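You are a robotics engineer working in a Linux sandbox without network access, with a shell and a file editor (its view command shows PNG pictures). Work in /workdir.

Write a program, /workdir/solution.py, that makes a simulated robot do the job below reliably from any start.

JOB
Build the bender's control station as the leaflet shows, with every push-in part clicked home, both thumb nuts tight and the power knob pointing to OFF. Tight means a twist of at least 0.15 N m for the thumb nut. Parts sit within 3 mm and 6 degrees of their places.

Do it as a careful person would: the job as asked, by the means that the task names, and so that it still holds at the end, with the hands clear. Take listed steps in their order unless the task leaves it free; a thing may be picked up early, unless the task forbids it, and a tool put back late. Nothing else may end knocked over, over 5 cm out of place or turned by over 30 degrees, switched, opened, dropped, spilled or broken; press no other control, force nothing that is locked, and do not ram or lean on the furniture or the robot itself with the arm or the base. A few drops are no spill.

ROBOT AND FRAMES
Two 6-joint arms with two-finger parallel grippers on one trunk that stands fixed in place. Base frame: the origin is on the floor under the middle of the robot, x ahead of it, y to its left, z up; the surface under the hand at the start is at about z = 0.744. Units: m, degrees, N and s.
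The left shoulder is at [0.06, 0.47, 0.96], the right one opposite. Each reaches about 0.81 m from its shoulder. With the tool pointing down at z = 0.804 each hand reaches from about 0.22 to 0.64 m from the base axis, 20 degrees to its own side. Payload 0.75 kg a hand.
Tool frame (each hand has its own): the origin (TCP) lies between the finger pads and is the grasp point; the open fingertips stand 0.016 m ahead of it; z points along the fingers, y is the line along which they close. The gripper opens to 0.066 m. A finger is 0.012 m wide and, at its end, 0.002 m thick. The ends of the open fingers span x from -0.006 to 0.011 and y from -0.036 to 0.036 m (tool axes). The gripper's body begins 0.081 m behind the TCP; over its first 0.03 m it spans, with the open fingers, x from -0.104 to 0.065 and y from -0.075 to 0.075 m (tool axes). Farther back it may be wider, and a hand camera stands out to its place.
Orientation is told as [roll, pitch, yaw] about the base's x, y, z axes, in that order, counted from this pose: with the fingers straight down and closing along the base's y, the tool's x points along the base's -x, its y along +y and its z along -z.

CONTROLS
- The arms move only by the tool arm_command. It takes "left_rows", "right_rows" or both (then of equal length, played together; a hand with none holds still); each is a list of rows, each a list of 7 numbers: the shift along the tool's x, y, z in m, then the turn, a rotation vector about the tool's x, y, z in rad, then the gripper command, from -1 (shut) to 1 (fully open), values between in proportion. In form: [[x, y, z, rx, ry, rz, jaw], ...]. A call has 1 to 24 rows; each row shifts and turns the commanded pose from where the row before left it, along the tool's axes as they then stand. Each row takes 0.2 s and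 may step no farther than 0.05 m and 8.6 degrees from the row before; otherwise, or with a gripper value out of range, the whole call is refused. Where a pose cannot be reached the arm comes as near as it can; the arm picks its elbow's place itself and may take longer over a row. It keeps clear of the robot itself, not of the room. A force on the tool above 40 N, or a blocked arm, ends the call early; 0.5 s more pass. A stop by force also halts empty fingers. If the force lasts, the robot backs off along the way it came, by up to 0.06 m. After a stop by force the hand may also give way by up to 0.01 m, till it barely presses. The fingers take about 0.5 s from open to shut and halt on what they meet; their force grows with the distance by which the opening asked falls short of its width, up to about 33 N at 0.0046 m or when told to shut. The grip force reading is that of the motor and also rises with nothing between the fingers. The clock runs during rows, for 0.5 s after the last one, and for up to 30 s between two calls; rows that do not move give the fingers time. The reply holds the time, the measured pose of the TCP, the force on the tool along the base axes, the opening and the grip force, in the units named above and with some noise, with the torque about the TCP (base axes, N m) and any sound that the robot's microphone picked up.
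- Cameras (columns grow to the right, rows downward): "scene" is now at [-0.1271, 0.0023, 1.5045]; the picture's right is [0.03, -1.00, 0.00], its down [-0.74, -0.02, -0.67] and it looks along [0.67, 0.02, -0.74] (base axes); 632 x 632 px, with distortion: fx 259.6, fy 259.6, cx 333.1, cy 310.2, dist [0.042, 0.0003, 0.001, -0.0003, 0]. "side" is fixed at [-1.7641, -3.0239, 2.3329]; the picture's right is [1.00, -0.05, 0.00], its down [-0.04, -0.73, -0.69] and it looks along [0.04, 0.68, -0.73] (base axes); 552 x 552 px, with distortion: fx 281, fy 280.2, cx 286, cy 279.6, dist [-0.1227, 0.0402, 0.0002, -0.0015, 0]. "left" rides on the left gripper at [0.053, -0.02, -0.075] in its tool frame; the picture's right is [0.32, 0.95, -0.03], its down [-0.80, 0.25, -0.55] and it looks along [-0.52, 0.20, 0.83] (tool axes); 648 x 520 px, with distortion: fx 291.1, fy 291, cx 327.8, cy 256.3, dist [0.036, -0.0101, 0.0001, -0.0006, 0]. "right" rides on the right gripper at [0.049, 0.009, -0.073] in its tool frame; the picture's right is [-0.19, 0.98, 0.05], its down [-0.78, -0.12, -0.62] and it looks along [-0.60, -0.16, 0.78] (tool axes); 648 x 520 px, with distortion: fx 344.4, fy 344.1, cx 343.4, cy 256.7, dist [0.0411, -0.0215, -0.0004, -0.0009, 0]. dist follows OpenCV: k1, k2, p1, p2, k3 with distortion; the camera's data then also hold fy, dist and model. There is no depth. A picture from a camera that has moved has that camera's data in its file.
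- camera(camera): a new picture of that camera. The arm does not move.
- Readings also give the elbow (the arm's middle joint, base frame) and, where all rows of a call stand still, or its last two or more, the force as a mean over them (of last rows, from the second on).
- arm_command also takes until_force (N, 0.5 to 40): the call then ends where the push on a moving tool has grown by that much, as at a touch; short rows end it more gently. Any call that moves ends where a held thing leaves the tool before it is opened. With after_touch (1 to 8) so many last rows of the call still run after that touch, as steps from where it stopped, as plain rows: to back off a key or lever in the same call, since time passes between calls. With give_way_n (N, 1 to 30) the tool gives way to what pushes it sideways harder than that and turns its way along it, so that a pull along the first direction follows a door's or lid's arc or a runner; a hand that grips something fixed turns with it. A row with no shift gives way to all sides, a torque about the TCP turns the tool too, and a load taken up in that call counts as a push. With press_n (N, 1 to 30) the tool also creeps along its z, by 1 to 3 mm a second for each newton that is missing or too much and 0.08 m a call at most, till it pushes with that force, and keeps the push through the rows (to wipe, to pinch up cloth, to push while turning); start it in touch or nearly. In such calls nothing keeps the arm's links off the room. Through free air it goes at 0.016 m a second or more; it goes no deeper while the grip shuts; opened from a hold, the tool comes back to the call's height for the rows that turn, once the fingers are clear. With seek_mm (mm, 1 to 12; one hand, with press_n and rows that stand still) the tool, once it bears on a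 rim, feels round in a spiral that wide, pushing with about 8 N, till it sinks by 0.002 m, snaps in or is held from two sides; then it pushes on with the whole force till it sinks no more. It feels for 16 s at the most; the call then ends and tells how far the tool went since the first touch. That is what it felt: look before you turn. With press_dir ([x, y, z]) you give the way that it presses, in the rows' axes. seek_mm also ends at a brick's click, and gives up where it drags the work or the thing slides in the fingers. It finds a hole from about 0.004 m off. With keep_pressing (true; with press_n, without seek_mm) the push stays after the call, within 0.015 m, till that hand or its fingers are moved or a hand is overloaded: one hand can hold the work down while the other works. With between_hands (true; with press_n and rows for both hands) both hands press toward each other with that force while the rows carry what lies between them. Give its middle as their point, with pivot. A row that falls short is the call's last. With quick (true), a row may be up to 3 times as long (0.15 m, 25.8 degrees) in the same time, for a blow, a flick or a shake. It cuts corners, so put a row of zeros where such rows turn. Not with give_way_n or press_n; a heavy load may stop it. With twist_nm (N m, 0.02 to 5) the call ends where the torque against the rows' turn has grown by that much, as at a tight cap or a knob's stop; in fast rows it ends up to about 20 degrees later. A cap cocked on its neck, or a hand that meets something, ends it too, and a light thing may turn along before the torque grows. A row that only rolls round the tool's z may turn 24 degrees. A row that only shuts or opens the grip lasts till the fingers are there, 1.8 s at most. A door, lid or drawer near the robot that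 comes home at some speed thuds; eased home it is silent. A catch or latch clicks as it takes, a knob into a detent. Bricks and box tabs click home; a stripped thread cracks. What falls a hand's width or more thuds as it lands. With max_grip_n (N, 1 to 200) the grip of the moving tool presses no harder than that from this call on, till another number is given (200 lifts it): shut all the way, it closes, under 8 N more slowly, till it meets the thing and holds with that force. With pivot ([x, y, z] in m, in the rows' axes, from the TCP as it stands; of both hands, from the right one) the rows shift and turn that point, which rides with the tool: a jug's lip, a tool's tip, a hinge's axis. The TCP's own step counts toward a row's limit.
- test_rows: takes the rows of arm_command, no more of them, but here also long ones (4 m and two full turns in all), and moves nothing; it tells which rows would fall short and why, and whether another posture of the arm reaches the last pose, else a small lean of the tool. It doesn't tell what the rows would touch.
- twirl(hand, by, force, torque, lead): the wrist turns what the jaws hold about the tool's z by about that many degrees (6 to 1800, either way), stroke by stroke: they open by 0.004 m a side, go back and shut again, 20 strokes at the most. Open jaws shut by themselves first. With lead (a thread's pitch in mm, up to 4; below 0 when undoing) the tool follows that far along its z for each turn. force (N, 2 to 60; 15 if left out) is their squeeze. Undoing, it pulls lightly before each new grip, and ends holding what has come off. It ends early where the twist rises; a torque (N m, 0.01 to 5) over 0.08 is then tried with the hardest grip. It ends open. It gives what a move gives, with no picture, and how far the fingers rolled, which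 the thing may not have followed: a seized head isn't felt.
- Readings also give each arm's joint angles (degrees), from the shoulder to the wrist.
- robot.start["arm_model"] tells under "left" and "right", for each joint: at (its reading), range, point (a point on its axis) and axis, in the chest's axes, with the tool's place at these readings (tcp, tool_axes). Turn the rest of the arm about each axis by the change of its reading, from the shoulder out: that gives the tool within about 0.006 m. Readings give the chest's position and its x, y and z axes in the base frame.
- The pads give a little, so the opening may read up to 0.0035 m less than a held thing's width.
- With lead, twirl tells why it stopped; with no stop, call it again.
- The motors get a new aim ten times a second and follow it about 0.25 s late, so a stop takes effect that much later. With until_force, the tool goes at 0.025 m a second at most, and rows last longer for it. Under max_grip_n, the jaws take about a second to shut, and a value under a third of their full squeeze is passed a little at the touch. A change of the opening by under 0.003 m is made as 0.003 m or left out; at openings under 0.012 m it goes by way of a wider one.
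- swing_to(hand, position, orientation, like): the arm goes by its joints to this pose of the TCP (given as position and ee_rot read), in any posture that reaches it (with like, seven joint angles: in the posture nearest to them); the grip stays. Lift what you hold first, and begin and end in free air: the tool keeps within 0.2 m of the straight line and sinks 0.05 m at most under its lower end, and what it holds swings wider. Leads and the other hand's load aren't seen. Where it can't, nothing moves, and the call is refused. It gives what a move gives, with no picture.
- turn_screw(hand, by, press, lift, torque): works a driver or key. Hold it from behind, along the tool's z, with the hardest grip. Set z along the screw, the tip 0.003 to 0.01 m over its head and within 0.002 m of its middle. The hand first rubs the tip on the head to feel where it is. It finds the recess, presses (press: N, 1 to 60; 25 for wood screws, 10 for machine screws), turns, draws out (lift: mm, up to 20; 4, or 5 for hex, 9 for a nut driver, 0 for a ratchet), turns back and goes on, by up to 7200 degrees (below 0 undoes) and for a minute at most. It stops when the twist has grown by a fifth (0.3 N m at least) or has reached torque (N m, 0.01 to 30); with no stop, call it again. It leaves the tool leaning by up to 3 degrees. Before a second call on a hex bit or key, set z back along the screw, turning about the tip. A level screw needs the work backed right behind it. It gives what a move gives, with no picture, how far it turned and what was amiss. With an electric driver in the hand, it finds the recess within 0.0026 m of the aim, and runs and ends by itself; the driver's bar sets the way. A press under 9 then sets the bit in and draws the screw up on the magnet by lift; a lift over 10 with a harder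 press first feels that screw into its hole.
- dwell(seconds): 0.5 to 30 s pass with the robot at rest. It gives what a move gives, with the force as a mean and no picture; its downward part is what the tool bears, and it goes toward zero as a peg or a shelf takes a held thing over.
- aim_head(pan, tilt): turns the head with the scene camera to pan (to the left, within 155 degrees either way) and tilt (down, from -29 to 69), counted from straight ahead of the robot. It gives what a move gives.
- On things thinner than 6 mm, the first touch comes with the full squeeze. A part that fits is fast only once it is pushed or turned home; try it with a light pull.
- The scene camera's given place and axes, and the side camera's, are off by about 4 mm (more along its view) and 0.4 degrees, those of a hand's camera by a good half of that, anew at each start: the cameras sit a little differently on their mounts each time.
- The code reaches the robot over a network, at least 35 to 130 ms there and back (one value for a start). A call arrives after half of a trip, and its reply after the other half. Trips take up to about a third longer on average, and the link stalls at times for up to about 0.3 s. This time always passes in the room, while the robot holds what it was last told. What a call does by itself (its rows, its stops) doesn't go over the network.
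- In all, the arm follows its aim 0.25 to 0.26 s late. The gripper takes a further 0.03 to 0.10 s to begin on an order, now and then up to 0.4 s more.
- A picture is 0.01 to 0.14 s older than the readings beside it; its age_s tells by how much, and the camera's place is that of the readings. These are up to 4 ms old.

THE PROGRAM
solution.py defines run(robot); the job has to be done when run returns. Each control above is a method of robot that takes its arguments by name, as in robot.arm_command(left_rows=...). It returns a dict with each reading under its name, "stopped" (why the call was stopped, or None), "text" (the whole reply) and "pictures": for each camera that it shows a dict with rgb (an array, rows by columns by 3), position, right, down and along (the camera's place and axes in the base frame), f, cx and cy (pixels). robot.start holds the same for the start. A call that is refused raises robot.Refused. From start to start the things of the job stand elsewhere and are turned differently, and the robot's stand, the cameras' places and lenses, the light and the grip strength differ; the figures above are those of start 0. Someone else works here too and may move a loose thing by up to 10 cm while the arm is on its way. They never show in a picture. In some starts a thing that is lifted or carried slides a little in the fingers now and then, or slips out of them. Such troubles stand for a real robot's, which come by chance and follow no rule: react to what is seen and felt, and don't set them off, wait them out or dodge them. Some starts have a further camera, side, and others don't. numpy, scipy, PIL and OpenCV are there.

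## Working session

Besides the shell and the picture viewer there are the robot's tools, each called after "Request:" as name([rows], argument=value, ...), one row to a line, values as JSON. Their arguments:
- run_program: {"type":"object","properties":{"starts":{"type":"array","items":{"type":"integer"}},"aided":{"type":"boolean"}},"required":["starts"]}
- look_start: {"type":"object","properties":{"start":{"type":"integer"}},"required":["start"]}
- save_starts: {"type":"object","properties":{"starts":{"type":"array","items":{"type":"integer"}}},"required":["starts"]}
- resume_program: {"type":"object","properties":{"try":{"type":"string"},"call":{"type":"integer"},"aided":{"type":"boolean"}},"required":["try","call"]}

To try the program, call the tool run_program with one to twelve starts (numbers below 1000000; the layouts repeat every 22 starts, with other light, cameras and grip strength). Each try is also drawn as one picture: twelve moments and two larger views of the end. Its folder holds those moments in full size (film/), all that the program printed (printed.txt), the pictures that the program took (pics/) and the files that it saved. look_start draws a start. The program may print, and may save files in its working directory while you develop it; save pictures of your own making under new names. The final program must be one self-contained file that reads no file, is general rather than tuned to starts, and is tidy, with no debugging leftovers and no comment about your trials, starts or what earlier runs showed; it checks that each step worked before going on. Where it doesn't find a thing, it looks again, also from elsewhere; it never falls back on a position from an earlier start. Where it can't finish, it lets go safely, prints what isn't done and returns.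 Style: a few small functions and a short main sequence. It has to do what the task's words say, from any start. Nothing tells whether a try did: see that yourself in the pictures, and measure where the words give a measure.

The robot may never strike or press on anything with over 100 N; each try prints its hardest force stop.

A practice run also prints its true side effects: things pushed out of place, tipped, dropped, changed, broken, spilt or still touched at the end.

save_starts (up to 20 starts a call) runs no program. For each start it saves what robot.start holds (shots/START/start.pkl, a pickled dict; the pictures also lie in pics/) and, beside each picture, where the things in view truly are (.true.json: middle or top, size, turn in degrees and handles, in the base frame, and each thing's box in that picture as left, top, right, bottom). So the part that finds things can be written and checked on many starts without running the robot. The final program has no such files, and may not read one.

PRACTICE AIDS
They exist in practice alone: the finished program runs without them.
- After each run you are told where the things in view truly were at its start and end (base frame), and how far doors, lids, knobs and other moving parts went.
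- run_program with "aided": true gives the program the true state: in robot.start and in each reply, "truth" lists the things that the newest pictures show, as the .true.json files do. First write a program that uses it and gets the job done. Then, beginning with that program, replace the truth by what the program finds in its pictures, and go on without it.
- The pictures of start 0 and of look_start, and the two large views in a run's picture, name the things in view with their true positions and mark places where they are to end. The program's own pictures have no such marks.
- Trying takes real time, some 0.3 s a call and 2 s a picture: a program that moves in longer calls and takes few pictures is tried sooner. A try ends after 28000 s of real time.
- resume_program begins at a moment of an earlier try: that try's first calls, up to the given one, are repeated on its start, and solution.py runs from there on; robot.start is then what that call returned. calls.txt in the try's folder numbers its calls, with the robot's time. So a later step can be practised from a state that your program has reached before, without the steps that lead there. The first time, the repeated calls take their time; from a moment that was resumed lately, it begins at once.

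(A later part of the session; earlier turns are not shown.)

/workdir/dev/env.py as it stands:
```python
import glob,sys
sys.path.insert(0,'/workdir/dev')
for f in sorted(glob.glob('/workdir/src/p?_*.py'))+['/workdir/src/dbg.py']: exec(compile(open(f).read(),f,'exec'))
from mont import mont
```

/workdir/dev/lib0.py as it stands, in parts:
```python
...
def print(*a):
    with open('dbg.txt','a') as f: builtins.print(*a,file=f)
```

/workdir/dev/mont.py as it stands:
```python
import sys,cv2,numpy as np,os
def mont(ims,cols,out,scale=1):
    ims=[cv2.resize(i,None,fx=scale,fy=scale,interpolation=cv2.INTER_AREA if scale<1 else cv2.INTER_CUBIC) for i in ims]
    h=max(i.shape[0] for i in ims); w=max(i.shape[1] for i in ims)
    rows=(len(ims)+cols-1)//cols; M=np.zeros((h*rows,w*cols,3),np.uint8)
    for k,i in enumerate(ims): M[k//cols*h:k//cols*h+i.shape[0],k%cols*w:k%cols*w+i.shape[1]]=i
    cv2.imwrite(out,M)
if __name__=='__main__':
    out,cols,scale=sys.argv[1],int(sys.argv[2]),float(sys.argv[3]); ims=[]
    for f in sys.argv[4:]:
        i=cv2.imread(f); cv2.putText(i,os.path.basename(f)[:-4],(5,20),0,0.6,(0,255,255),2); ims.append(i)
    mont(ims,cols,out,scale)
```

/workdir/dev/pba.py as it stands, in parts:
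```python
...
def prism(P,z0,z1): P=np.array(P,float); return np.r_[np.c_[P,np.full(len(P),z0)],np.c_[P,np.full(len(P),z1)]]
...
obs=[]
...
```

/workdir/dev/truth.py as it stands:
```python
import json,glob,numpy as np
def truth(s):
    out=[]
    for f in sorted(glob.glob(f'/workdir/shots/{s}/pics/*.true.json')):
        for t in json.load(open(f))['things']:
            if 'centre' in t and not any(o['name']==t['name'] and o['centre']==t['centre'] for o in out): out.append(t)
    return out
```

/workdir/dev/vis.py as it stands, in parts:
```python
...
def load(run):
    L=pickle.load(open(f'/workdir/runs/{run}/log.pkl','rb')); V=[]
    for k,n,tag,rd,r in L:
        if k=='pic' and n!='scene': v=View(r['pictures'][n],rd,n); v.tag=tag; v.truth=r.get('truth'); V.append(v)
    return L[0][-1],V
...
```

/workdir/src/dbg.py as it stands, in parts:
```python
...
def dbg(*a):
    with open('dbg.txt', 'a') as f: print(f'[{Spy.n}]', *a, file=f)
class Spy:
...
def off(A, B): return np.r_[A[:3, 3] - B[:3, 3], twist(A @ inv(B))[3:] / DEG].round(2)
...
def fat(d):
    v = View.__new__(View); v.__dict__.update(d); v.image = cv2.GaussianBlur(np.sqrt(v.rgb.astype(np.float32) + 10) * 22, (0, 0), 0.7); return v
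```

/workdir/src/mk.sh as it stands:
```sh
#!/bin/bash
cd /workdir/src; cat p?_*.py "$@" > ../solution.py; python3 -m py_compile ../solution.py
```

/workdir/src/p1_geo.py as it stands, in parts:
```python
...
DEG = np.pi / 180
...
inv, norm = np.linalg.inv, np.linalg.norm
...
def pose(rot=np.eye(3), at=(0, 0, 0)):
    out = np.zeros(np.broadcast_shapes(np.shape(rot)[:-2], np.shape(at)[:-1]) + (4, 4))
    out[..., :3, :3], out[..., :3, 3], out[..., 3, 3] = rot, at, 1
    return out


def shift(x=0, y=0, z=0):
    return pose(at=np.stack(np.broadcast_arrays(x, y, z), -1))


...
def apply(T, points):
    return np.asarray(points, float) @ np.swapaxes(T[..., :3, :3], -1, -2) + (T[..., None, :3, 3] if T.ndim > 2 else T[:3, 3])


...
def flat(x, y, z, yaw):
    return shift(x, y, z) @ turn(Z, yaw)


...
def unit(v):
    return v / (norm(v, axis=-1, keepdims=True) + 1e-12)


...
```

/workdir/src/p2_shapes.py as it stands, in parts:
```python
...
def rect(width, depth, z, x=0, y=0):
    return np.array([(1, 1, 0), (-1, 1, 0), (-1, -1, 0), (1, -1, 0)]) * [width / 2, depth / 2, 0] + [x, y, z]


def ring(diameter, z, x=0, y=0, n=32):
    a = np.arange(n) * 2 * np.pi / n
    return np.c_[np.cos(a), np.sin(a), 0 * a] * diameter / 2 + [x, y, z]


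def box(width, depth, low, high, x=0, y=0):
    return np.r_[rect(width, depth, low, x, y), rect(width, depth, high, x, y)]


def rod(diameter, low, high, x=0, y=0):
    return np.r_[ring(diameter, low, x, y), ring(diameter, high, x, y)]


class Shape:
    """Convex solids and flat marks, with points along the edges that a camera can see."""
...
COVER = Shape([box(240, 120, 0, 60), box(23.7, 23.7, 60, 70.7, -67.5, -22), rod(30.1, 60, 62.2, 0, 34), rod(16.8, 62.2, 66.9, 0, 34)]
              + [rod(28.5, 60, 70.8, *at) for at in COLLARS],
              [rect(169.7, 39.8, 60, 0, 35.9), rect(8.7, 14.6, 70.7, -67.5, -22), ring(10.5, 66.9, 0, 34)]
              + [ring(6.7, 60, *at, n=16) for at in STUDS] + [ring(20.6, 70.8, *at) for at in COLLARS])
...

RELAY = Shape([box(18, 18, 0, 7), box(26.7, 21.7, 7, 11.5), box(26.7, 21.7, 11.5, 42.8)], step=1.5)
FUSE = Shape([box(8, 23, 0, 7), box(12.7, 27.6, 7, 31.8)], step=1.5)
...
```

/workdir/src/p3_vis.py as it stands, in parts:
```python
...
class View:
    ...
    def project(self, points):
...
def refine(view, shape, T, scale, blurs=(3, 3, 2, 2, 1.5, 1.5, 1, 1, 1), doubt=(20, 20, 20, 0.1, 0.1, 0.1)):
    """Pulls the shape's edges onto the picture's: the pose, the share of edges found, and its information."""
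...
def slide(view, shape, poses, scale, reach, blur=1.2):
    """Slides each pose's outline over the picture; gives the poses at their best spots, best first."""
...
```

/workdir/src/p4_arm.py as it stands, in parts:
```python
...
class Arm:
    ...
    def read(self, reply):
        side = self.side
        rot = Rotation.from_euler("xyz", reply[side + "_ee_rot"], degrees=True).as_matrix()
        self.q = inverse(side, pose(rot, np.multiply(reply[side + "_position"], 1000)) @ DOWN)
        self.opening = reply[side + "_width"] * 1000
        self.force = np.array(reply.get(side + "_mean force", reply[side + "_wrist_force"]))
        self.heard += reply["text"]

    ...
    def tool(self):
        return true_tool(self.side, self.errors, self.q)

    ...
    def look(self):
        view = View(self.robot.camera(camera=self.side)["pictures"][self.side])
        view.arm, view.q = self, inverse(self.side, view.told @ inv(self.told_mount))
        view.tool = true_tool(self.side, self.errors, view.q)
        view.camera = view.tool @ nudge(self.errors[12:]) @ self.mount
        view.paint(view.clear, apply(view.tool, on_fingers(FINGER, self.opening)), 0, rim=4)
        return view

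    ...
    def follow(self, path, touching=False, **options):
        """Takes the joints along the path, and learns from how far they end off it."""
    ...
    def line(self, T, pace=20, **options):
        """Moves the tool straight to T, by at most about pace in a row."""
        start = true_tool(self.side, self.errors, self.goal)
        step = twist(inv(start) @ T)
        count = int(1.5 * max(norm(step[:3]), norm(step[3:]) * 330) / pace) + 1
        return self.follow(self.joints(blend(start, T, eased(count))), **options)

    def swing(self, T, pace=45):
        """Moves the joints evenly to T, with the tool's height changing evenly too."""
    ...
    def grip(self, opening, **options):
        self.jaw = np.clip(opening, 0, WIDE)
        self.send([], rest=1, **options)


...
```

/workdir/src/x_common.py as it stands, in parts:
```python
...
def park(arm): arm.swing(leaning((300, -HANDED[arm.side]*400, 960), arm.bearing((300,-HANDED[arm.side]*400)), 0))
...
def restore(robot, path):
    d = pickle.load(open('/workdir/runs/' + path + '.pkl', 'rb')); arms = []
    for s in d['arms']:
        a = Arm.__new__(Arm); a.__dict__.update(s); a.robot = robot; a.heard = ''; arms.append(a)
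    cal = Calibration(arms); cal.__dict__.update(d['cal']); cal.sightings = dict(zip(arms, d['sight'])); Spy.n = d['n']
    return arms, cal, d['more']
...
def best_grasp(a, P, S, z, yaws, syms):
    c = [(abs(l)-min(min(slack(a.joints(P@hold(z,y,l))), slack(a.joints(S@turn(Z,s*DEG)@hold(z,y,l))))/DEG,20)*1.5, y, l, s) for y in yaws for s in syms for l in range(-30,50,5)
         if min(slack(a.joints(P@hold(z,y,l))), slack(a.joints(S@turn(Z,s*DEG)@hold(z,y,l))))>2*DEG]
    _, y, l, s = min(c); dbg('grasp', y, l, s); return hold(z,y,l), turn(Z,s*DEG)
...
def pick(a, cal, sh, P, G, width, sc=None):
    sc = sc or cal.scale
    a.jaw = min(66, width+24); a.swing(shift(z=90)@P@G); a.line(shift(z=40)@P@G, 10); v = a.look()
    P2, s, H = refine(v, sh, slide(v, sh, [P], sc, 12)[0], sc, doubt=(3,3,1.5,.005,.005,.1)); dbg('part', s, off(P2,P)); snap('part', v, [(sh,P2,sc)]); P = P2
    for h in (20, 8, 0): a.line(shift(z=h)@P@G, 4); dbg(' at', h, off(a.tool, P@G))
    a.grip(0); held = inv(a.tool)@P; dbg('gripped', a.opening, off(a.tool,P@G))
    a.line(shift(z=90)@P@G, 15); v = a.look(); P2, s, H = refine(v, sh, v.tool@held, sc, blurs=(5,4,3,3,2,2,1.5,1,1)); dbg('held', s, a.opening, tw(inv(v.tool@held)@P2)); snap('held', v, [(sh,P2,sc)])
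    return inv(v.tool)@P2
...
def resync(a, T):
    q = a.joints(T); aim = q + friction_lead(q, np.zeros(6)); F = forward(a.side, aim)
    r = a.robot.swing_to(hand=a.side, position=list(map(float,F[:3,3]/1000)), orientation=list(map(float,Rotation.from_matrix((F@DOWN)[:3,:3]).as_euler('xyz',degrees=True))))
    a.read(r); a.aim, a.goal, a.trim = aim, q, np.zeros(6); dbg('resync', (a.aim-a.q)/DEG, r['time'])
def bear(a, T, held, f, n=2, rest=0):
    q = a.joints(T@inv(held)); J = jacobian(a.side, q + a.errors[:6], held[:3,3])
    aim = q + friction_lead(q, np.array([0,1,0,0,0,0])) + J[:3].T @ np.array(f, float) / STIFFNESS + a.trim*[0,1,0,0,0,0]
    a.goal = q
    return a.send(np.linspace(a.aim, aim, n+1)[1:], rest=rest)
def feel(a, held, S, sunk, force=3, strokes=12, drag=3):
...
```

View /workdir/v/a.png

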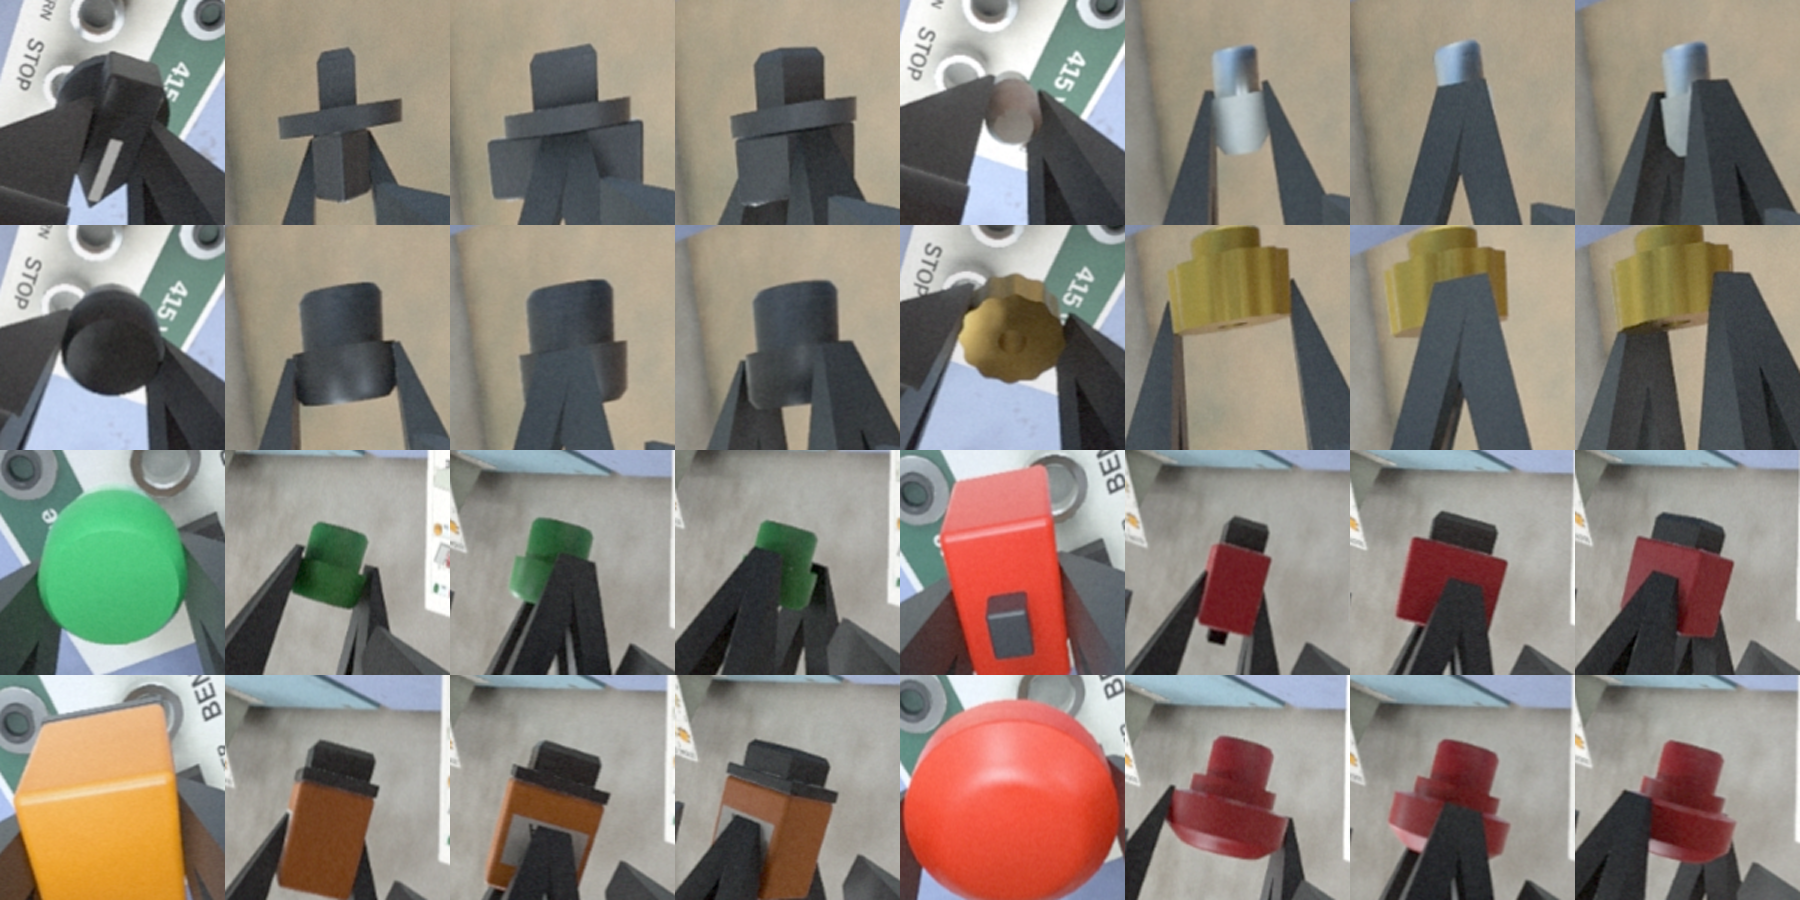

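```bash
cd /workdir; cat dev/pba.py | head -60; python3 - <<'EOF'
import sys; sys.path.insert(0,'dev')
from truth import truth
import numpy as np, collections
np.set_printoptions(precision=2,suppress=True)
B=collections.defaultdict(list)
for s in range(42):
    T=truth(s); b=[t for t in T if 'station' in t['name']]
    sc=b[0]['size'][0]/.240
    for t in T: B[t['name']].append(np.r_[(np.array(t['size'])*1e3-.5)/sc,(np.array(t['size'])*1e3+.5)/sc])
for k,v in B.items():
    v=np.array(v); print(k,len(v),(v[:,:3].mean(0)+v[:,3:].mean(0))/2,v[:,:3].max(0),v[:,3:].min(0))
EOF
```

```text
exec(open('/workdir/dev/env.py').read())
def prism(P,z0,z1): P=np.array(P,float); return np.r_[np.c_[P,np.full(len(P),z0)],np.c_[P,np.full(len(P),z1)]]
M={
'relay':(dict(pw=18,pd=18,z0=7,z1=11,w=27,d=22,h=43),lambda g:([box(g.pw,g.pd,0,g.z0),box(g.w,g.d,g.z0,g.z1),box(g.w,g.d,g.z1,g.h)],[])),
'fuse':(dict(pw=8,pd=23,z0=7,w=13,d=28,h=32),lambda g:([box(g.pw,g.pd,0,g.z0),box(g.w,g.d,g.z0,g.h)],[])),
'contact':(dict(pw=12,pd=18,z0=7,w=16,d=28,h=32,a=6,b=8,t=38),lambda g:([box(g.pw,g.pd,0,g.z0),box(g.w,g.d,g.z0,g.h),box(g.a,g.b,g.h,g.t)],[])),
'k button|n button':(dict(s=16,z0=10,d=23,h=22.5),lambda g:([rod(g.s,0,g.z0),rod(g.d,g.z0,g.h)],[])),
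'stop':(dict(s=16,z0=19,d=35,z1=27,t=26,h=32),lambda g:([rod(g.s,0,g.z0),np.r_[rod(g.d,g.z0,g.z1),ring(g.t,g.h)]],[])),
'lens':(dict(d=26,z1=18,t=20,h=24),lambda g:([np.r_[rod(g.d,0,g.z1),ring(g.t,g.h)]],[ring(g.t,g.h)])),
'bulb':(dict(s=9.7,z0=6,d=12.4,z1=18,t=8,h=21),lambda g:([rod(g.s,0,g.z0),np.r_[rod(g.d,g.z0,g.z1),ring(g.t,g.h)]],[])),
'knob':(dict(pw=8,pd=14,z0=10,z1=14,d=28,w=11,b=-15,m=8,f=20,h=30,sw=2.4,sl=15,sy=10),lambda g:([box(g.pw,g.pd,0,g.z0),rod(g.d,g.z0,g.z1),prism([(g.w/2,g.b),(-g.w/2,g.b),(-g.w/2,g.m),(0,g.f),(g.w/2,g.m)],g.z1,g.h)],[rect(g.sw,g.sl,g.h,0,g.sy)])),
'nut':(dict(s=13,z0=5,d=23,h=16,i=5.5),lambda g:([rod(g.s,0,g.z0),rod(g.d,g.z0,g.h)],[ring(g.i,g.h,n=16)])),
}
obs=[]
for d in sorted(glob.glob('/workdir/runs/011_start[08]')):
    D,table,scale,scene,tr=pickle.load(open(d+'/D.pkl','rb'))
    for t,v in D: P=true_pose(t); P[2,3]=table; obs.append((t['name'],fat(v),P,1 if 'nut' in t['name'] else scale))
ims=[]; dou=(2,2,.4,1e-3,1e-3,.05)
for name,(p,fn) in M.items():
    mk=lambda p:Shape(*fn(type('g',(),p)),step=1.5); O=[]; sh=mk(p)
    for n,v,P,sc in obs:
        if any(k in n for k in name.split('|')):
            T,s,H=refine(v,sh,P,sc,doubt=dou)
            if s>.25: O.append([v,T,sc,P])
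    keys=list(p); p0=dict(p)
    for sig in (3,3,2,2,2,1.5,1.5,1,1,1):
        sh=mk(p); dP=[]
        for k in keys:
            s2=mk({**p,k:p[k]+.01}); from scipy.spatial import cKDTree
            j=cKDTree(np.c_[s2.points,s2.n1+s2.n2]).query(np.c_[sh.points,sh.n1+sh.n2])[1]; dP.append(((s2.points[j]-sh.points)/.01).clip(-1,1))
        A=np.eye(len(keys))*2; B=np.zeros(len(keys)); st=[]; sco=[]; hold=np.diag(np.power(dou,-2.))
        for v,T,sc,P in O:
            pts,u,n,l=v.edges(sh,T,sc); idx=cKDTree(sh.points*sc).query(pts)[1]; steps,sl=v.profiles(u,n,int(2.5*sig+1)); e,f=nearest_peaks(steps,norm(sl,axis=2),sig); w=f*l*4; sco.append(f@l/l.sum())
            J=(((v.project(apply(T@nudge(np.eye(6)*1e-4),pts))-u)*n).sum(2)/1e-4).T
            G=np.stack([((v.project(apply(T,pts+d[idx]*.01*sc))-u)*n).sum(1)/.01 for d in dP],1)
            Hi=inv((J.T*w)@J+hold); C=(J.T*w)@G; b=(J.T*w)@e+hold@twist(inv(T)@P); A+=(G.T*w)@G-C.T@Hi@C; B+=(G.T*w)@e-C.T@Hi@b; st.append((Hi,C,b))
        x=np.linalg.solve(A,B)
        for o,(Hi,C,b) in zip(O,st): o[1]=o[1]@nudge(Hi@(b-C@x))
        for k,y in zip(keys,x): p[k]=round(float(p[k]+y),2)
    print(name,len(O),np.percentile(sco,[0,50,100]).round(2),p)
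    O.sort(key=lambda o:unit(o[0].camera[:3,3]-o[1][:3,3])[2])
    ims+=[draw(o[0],[(mk(p),o[1],o[2])],4,320)[::-1,::-1] for o in O[:2]]
mont(ims,6,'/workdir/v/a.png')
control station base 42 [240.   119.92  73.44] [239.54 120.    73.42] [240.46 120.    73.48]
control station cover 42 [240.   119.92  70.86] [239.54 120.    70.95] [240.46 120.    70.84]
plug-in relay 84 [27.01 22.04 43.  ] [26.96 21.96 42.93] [27.06 22.03 43.04]
fuse carrier 126 [12.99 27.96 31.99] [12.93 27.92 31.97] [13.01 28.02 31.97]
green contact block 84 [15.99 27.96 37.95] [15.97 27.92 37.97] [16.03 28.02 37.97]
red contact block 42 [15.99 27.96 37.95] [15.97 27.92 37.97] [16.03 28.02 37.97]
green button cap 42 [23.01 23.01 22.42] [22.98 22.98 22.38] [22.98 22.98 22.53]
black button cap 42 [23.01 23.01 22.42] [22.98 22.98 22.38] [22.98 22.98 22.53]
stop button cap 42 [35.03 35.03 31.99] [35.02 35.02 31.97] [35.11 35.11 31.97]
power knob 42 [27.96 35.03 30.  ] [27.92 35.02 30.  ] [28.02 35.11 30.12]
pilot bulb 39 [12.44 12.44 21.11] [12.38 12.38 21.03] [12.51 12.51 20.98]
lamp lens 42 [26.01 26.01 24.01] [25.96 25.96 24.  ] [26.04 26.04 24.  ]
thumb nut 3 [24.65 24.65 16.43] [24.21 24.21 15.97] [25.02 25.02 16.85]
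```

```bash
cd /workdir; python3 - <<'EOF'
import sys; sys.path.insert(0,'dev')
from truth import truth
for s in range(42):
    T=truth(s); b=[t for t in T if 'station' in t['name']]
    for t in T:
        if 'nut' in t['name']: print(s,b[0]['size'][0]/.24,t)
EOF
cat > dev/shown2.py <<'EOF'
exec(open('/workdir/dev/env.py').read())
D=pickle.load(open('/workdir/runs/024_start0/shown.pkl','rb')); ims=[]; sc=1.022
for name,own,held,op,vs in D:
    for v,T in vs[:2] if name in('knob','block','relay') else vs[:1]:
        v=fat(v); P=T@held; c=apply(P,(0,0,14)); d=unit((c-v.camera[:3,3])*[1,1,0]); r=np.array([d[1],-d[0],0])
        u,w=np.meshgrid(np.arange(-22,22,1/9),np.arange(32,-22,-1/9)); pts=c+(u[...,None]*r+w[...,None]*[0,0,1])*sc
        im=cv2.remap(v.rgb[...,::-1].copy(),v.project(pts).astype(np.float32),None,cv2.INTER_CUBIC); im=(255*(im/255)**.65).astype(np.uint8)
        for x in range(-20,21,5):
            for y in range(-20,31,5): cv2.circle(im,((x+22)*9,(32-y)*9),1,(0,255,255) if x or y else (255,0,255),-1)
        ims.append(im)
mont(ims,4,'/workdir/v/a.png')
EOF
python3 dev/shown2.py
```

```text
7 0.9708333333333334 {'name': 'thumb nut', 'centre': [0.35, 0.135, 0.742], 'size': [0.024, 0.024, 0.016], 'yaw': -100.0, 'tilt': 0, 'foot_top_z': [0.734, 0.75], 'box': [442, 124, 475, 155]}
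19 0.9791666666666666 {'name': 'thumb nut', 'centre': [0.339, 0.153, 0.755], 'size': [0.024, 0.024, 0.016], 'yaw': -108.0, 'tilt': 0, 'foot_top_z': [0.747, 0.763], 'box': [313, 51, 337, 81]}
29 0.9708333333333334 {'name': 'thumb nut', 'centre': [0.35, 0.135, 0.742], 'size': [0.024, 0.024, 0.016], 'yaw': -100.0, 'tilt': 0, 'foot_top_z': [0.734, 0.75], 'box': [433, 119, 465, 151]}
```

View /workdir/v/a.png

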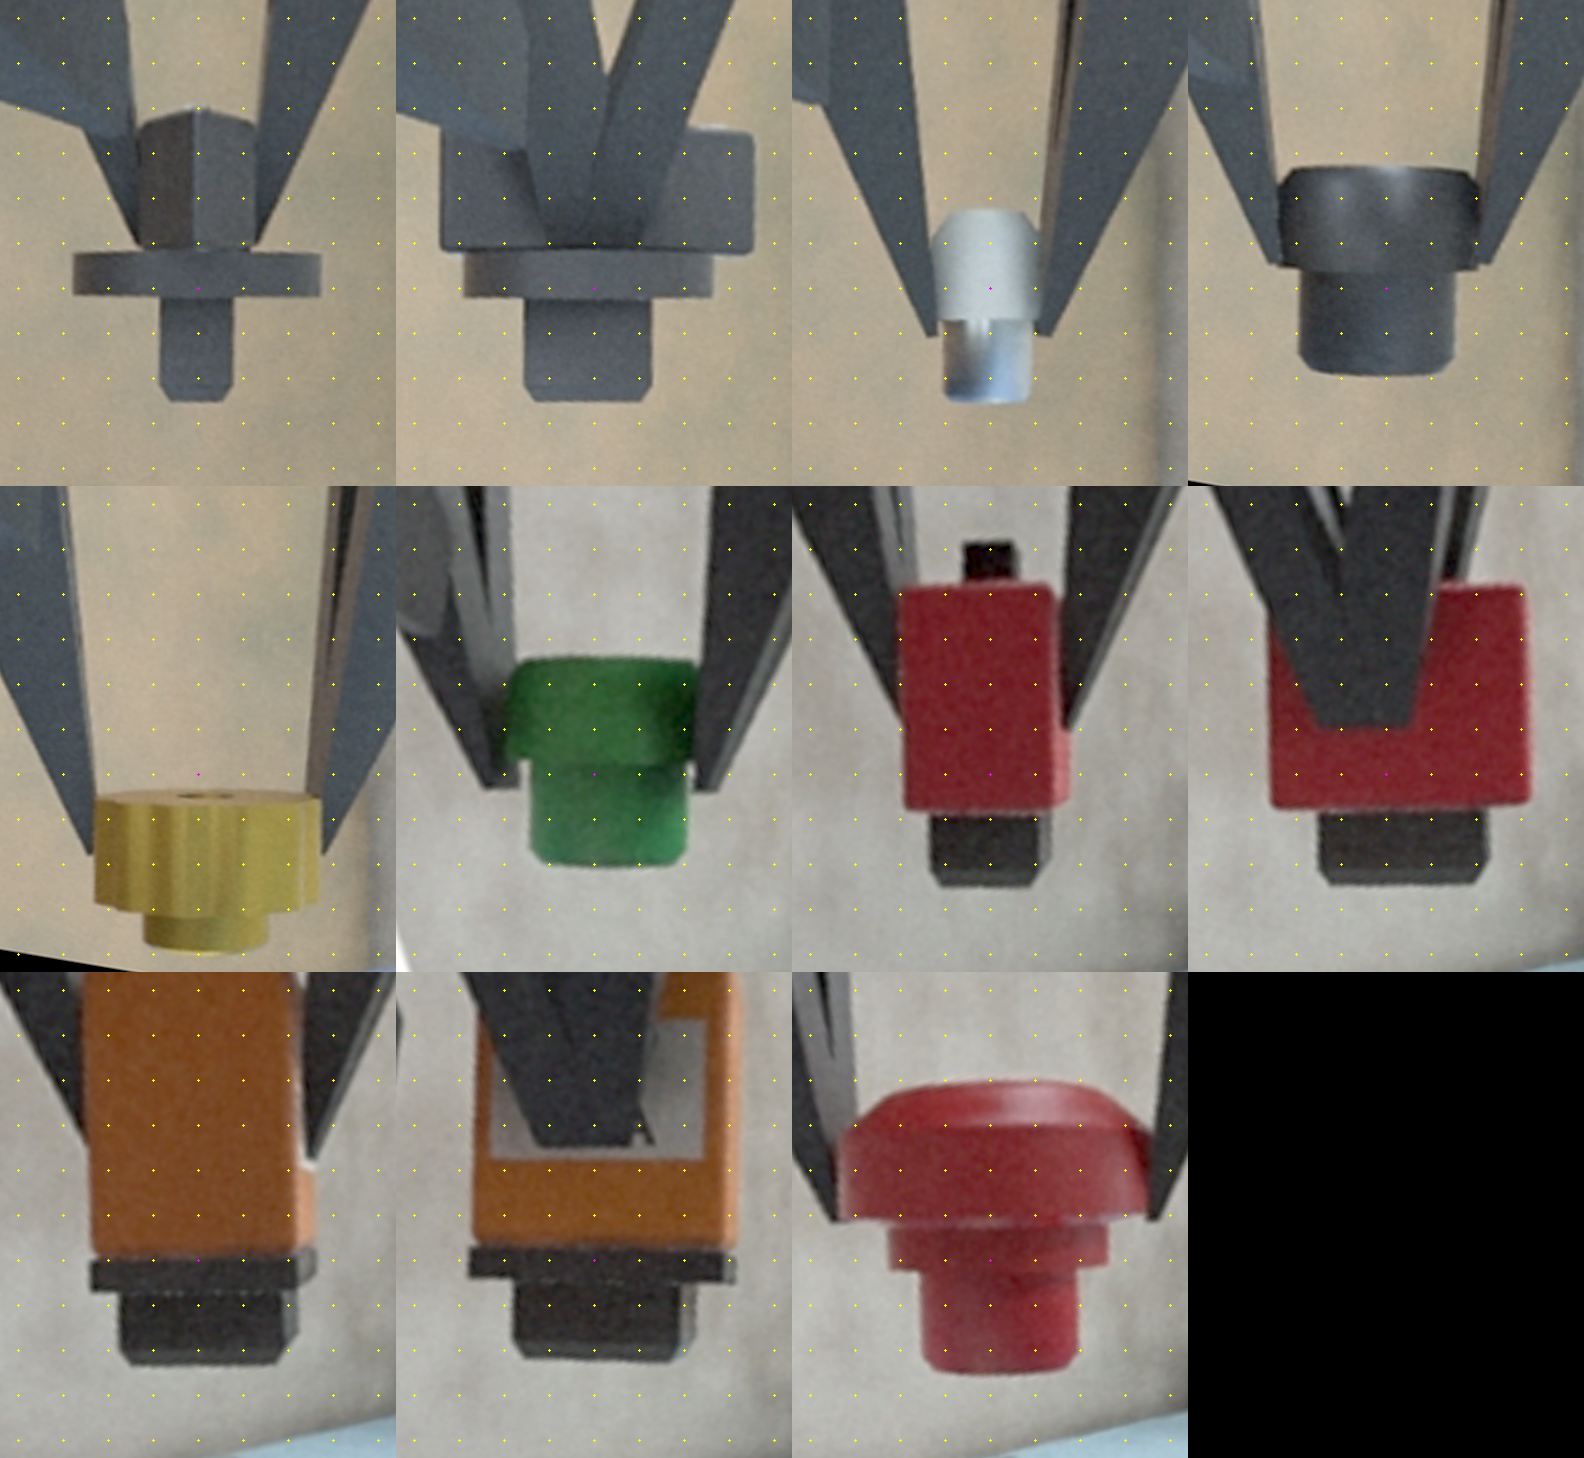

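```bash
cd /workdir; python3 - <<'EOF'
s=open('dev/pba.py').read()
a=s.index("M={"); b=s.index("obs=[]")
s=s[:a]+'''M={
'relay':(dict(z1=11.5,w=26.6,d=21.6,h=42.8),lambda g:([box(18,18,1,8),box(27,22,8,g.z1),box(g.w,g.d,g.z1,g.h)],[])),
'fuse':(dict(z0=8,w=12.7,d=27.7,h=31.8),lambda g:([box(8,23,1,g.z0),box(g.w,g.d,g.z0,g.h)],[])),
'contact':(dict(w=15.7,d=27.7,h=32.8,a=5.8,b=7.8),lambda g:([box(12,18,1,8),box(g.w,g.d,8,g.h),box(g.a,g.b,g.h,38)],[])),
'k button|n button':(dict(z1=20.5,d=23,t=19),lambda g:([rod(17.3,1,11.5),np.r_[rod(g.d,11.5,g.z1),ring(g.t,22.5)]],[ring(g.t,22.5)])),
'stop':(dict(d=35,z1=27,t=24.5),lambda g:([rod(17.3,1,11.5),rod(24,11.5,17),np.r_[rod(g.d,17,g.z1),ring(g.t,32)]],[])),
'lens':(dict(d=26,z1=18.5,t=20.4),lambda g:([np.r_[rod(g.d,0,g.z1),ring(g.t,24)]],[ring(g.t,24)])),
'bulb':(dict(d=12.4,z1=17.5,t=7.5),lambda g:([rod(9.9,0.5,9),np.r_[rod(g.d,9,g.z1),ring(g.t,21)]],[])),
'knob':(dict(d=28,w=11.8,b=-16.4,m=8.5,f=18.5,sw=2.4,sl=15,sy=10),lambda g:([box(8,14,1,11.5),rod(g.d,11.5,16.5),prism([(g.w/2,g.b),(-g.w/2,g.b),(-g.w/2,g.m),(0,g.f),(g.w/2,g.m)],16.5,30)],[rect(g.sw,g.sl,30,0,g.sy)])),
'nut':(dict(z0=4.5,d=24,i=5.5),lambda g:([rod(14,0,g.z0),rod(g.d,g.z0,16.5)],[ring(g.i,16.5,n=16)])),
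}
'''+s[b:]
s=s.replace("1 if 'nut' in t['name'] else scale))","scale))\nNM=dict(knob='knob',bulb='bulb',cap='black button',gcap='green button',nut='nut',block='contact',relay='relay',stop='stop')\nfor n,own,held,op,vs in pickle.load(open('/workdir/runs/024_start0/shown.pkl','rb')): obs.append((NM[n],fat(own),own['tool']@held,1.022)) if n not in ('cap','gcap','bulb') else 0")
s=s.replace("dou=(2,2,.4,1e-3,1e-3,.05)","dou=(2,2,1,1e-2,1e-2,.05)").replace("for o in O[:2]]","for o in (O[0],O[-1])]").replace(",4,320)",",3,260)").replace(".round(2),p)",".round(2),p,'dz',np.mean([o[1][2,3]-o[3][2,3] for o in O]).round(2))")
open('dev/pba.py','w').write(s)
EOF
OMP_NUM_THREADS=1 python3 dev/pba.py
```

```text
relay 12 [0.62 0.78 0.82] {'z1': 11.76, 'w': 26.9, 'd': 21.83, 'h': 42.68} dz -1.32
fuse 19 [0.57 0.78 0.9 ] {'z0': 7.63, 'w': 12.82, 'd': 27.49, 'h': 31.08} dz 0.26
contact 19 [0.57 0.76 0.91] {'w': 15.56, 'd': 27.14, 'h': 31.65, 'a': 5.69, 'b': 7.45} dz -0.59
k button|n button 10 [0.51 0.67 0.84] {'z1': 19.83, 'd': 22.69, 't': 20.75} dz -0.91
stop 7 [0.79 0.88 0.92] {'d': 34.59, 'z1': 25.81, 't': 20.54} dz -0.04
lens 5 [0.66 0.71 0.79] {'d': 26.06, 'z1': 18.88, 't': 20.46} dz -0.97
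bulb 4 [0.8  0.84 0.9 ] {'d': 12.73, 'z1': 17.55, 't': 8.38} dz -0.68
knob 7 [0.58 0.7  0.8 ] {'d': 27.69, 'w': 11.65, 'b': -15.62, 'm': 9.01, 'f': 18.61, 'sw': 2.92, 'sl': 14.7, 'sy': 10.13} dz -0.72
nut 4 [0.68 0.72 0.82] {'z0': 5.87, 'd': 23.64, 'i': 6.22} dz -0.38
```

View /workdir/v/a.png

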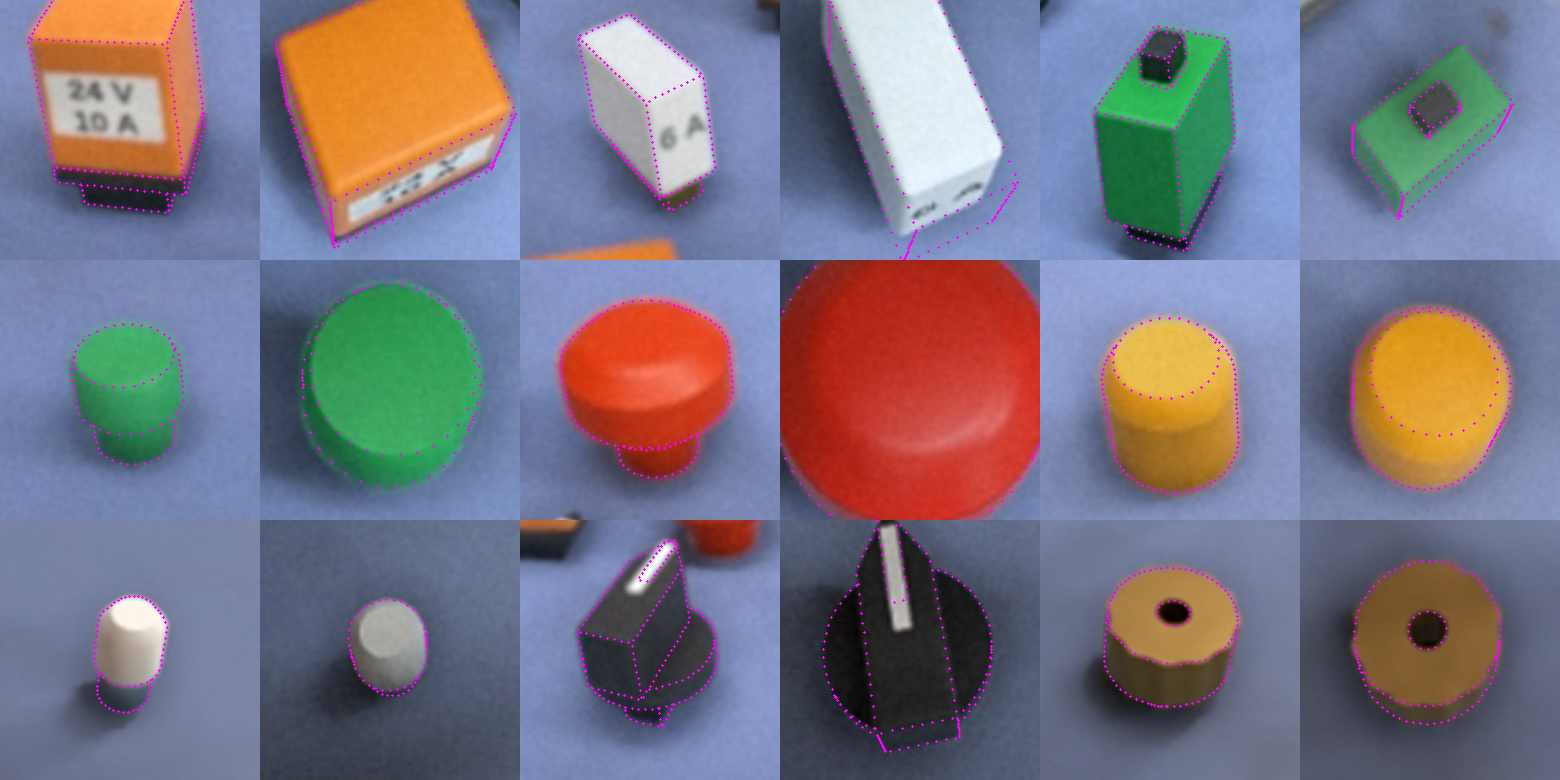

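```bash
cd /workdir/src; python3 - <<'EOF'
s=open('p2_shapes.py').read()
a=s.index("RELAY = Shape")
s=s[:a]+'''RELAY = Shape([box(18, 18, 0, 8), box(27, 22, 8, 11.6), box(26.7, 21.7, 11.6, 42.8)], step=1.5)
FUSE = Shape([box(8, 23, 0, 8), box(12.7, 27.6, 8, 31.7)], step=1.5)
BLOCK = Shape([box(12, 18, 0, 8), box(15.6, 27.5, 8, 32.4), box(5.7, 7.6, 32.4, 38)], step=1.5)
CAP = Shape([rod(17.2, 0, 11.5), np.r_[rod(22.9, 11.5, 20.2), ring(20.5, 22.5)]], [ring(20.5, 22.5)], step=1.5)
STOP = Shape([rod(17.2, 0, 11.5), rod(24, 11.5, 17), np.r_[rod(34.9, 17, 26.6), ring(22.5, 32)]], step=1.5)
LENS = Shape([np.r_[rod(26, 0, 18.8), ring(20.4, 24)]], [ring(20.4, 24)], step=1.5)
BULB = Shape([rod(9.8, 0, 9), np.r_[rod(12.5, 9, 17.5), ring(8.2, 21)]], [ring(8.2, 21)], step=1.5)
POINTER = np.array([(x, y, z) for x, y in ((5.9, -16), (-5.9, -16), (-5.9, 9), (0, 18.8), (5.9, 9)) for z in (16.5, 30)])
KNOB = Shape([box(8, 14, 0, 11.5), rod(27.9, 11.5, 16.5), POINTER], [rect(2.9, 14.8, 30, 0, 10.1)], step=1.5)
NUT = Shape([rod(14, 0, 4.8), rod(23.9, 4.8, 16.5)], [ring(6.2, 16.5, n=16)], step=1.5)
'''
open('p2_shapes.py','w').write(s)
EOF
cat > x8.py <<'EOF'
def run(robot):
    robot = Spy(robot); arms, cal, more = restore(robot, '015_start0/covered'); L, R = arms; sc = cal.scale; z = cal.table; C = more['C']
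    resync(L, L.tool); park(L); RO = range(0,360,30)
    for a,name,sh,P,zz,yaws,syms,w,seat,rim in ((L,'bulb',BULB,flat(292,300,z,0),16,RO,RO,13,(0,34,58),9),(R,'lens',LENS,flat(583,-344,z,0),14,(0,180),RO,27,(0,34,62.2),4.8),(L,'knob',KNOB,flat(352,365,z,-80*DEG)@shift(y=-2),24,(90,270),(0,),12,(-67.5,-22,60),10.7),(L,'cap',CAP,flat(373,239,z,0),19,RO,RO,24,(22.5,-22,60),10.8)):
        S = C@pose(at=np.multiply(seat,sc))
        G, sym = best_grasp(a, P, S, zz, yaws, syms); held = pick(a, cal, sh, P, G, w); K = pose(at=np.multiply(seat,sc))@sym
        a.swing(shift(z=60)@C@K@inv(held))
        for k,(dx,dy) in enumerate(((0,0),(1.5,0),(0,-1.5))):
            a.line(shift(z=rim+18)@C@K@inv(held), 8); v = a.look(); C2,s,H = refine(v,COVER,slide(v,COVER,[C],sc,15)[0],sc); N,s2,H = refine(v,sh,v.tool@held,sc); dbg(name,'cover %.2f'%s,off(C2,C),'part %.2f'%s2,off(N,v.tool@held)); C = C2; held = inv(v.tool)@N; S = C@K
            for h in (9,4,-1): a.line(shift(dx,dy,rim+h)@S@inv(held), 5, touching=h<0)
            dbg('land', off(a.tool@held,S), a.force)
            feel(a, held, shift(dx,dy)@S, rim-2.5, 4, 8); dbg('in', off(a.tool@held,S))
        for f in (8,12,16,20,24):
            a.heard=''; bear(a, a.tool@held, held, (0,0,-f)); dbg('push', f, off(a.tool@held,S), a.force, a.opening)
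            if 'heard' in a.heard: break
        a.goal=a.q; a.follow([a.q], touching=True); a.grip(w+14); a.line(shift(z=70)@a.tool); cv2.imwrite('d%03d.png'%Spy.n, a.look().rgb[60:330,180:480,::-1]); park(a)
EOF
./mk.sh dbg.py x_common.py x8.py
```

```text
(no output)
```

Request:
resume_program(try="015_start0", call=119)

```text
start 0: the program ran to its end; ended at 536 s after 201 calls; force stops 0; side effects: none; picture: runs/025_start0/film.png
truly, at the start (base frame, m): control station base middle [0.535, 0.02, 0.782], turned -100.0 degrees; control station cover middle [0.572, 0.31, 0.781], turned -77.0 degrees; plug-in relay middle [0.423, -0.074, 0.766], turned 150.0 degrees; plug-in relay middle [0.51, -0.259, 0.766], turned 177.0 degrees; fuse carrier middle [0.555, -0.175, 0.761], turned -172.0 degrees; fuse carrier middle [0.51, -0.219, 0.761], turned -66.0 degrees; fuse carrier middle [0.557, -0.279, 0.761], turned -58.0 degrees; green contact block middle [0.575, -0.219, 0.764], turned 93.0 degrees; green contact block middle [0.626, -0.146, 0.764], turned -6.0 degrees; red contact block middle [0.343, -0.209, 0.764], turned -94.0 degrees; green button cap middle [0.388, -0.387, 0.756], turned -99.0 degrees; black button cap middle [0.373, 0.239, 0.756], turned -118.0 degrees; stop button cap middle [0.515, -0.318, 0.761], turned -78.0 degrees; power knob middle [0.352, 0.365, 0.76], turned -80.0 degrees; pilot bulb middle [0.292, 0.3, 0.755], turned -44.0 degrees; lamp lens middle [0.583, -0.344, 0.757], turned -76.0 degrees
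truly, at the end (base frame, m): control station base middle [0.349, 0.011, 0.782], turned -85.0 degrees; control station cover middle [0.349, 0.012, 0.787], turned -85.0 degrees; plug-in relay middle [0.418, -0.281, 0.766], turned 150.0 degrees; plug-in relay middle [0.51, -0.259, 0.766], turned 177.0 degrees; fuse carrier middle [0.555, -0.175, 0.761], turned -172.0 degrees; fuse carrier middle [0.51, -0.219, 0.761], turned -66.0 degrees; fuse carrier middle [0.557, -0.279, 0.761], turned -58.0 degrees; green contact block middle [0.575, -0.219, 0.764], turned 93.0 degrees; green contact block middle [0.626, -0.146, 0.764], turned -6.0 degrees; red contact block middle [0.343, -0.209, 0.764], turned -94.0 degrees; green button cap middle [0.388, -0.387, 0.756], turned -99.0 degrees; black button cap middle [0.329, -0.013, 0.825], turned 37.0 degrees; stop button cap middle [0.515, -0.318, 0.761], turned -78.0 degrees; power knob middle [0.311, 0.154, 0.757], turned 49.0 degrees; lamp lens middle [0.383, 0.015, 0.828], turned -6.0 degrees; thumb nut middle [0.293, 0.218, 0.752], turned -138.0 degrees
```

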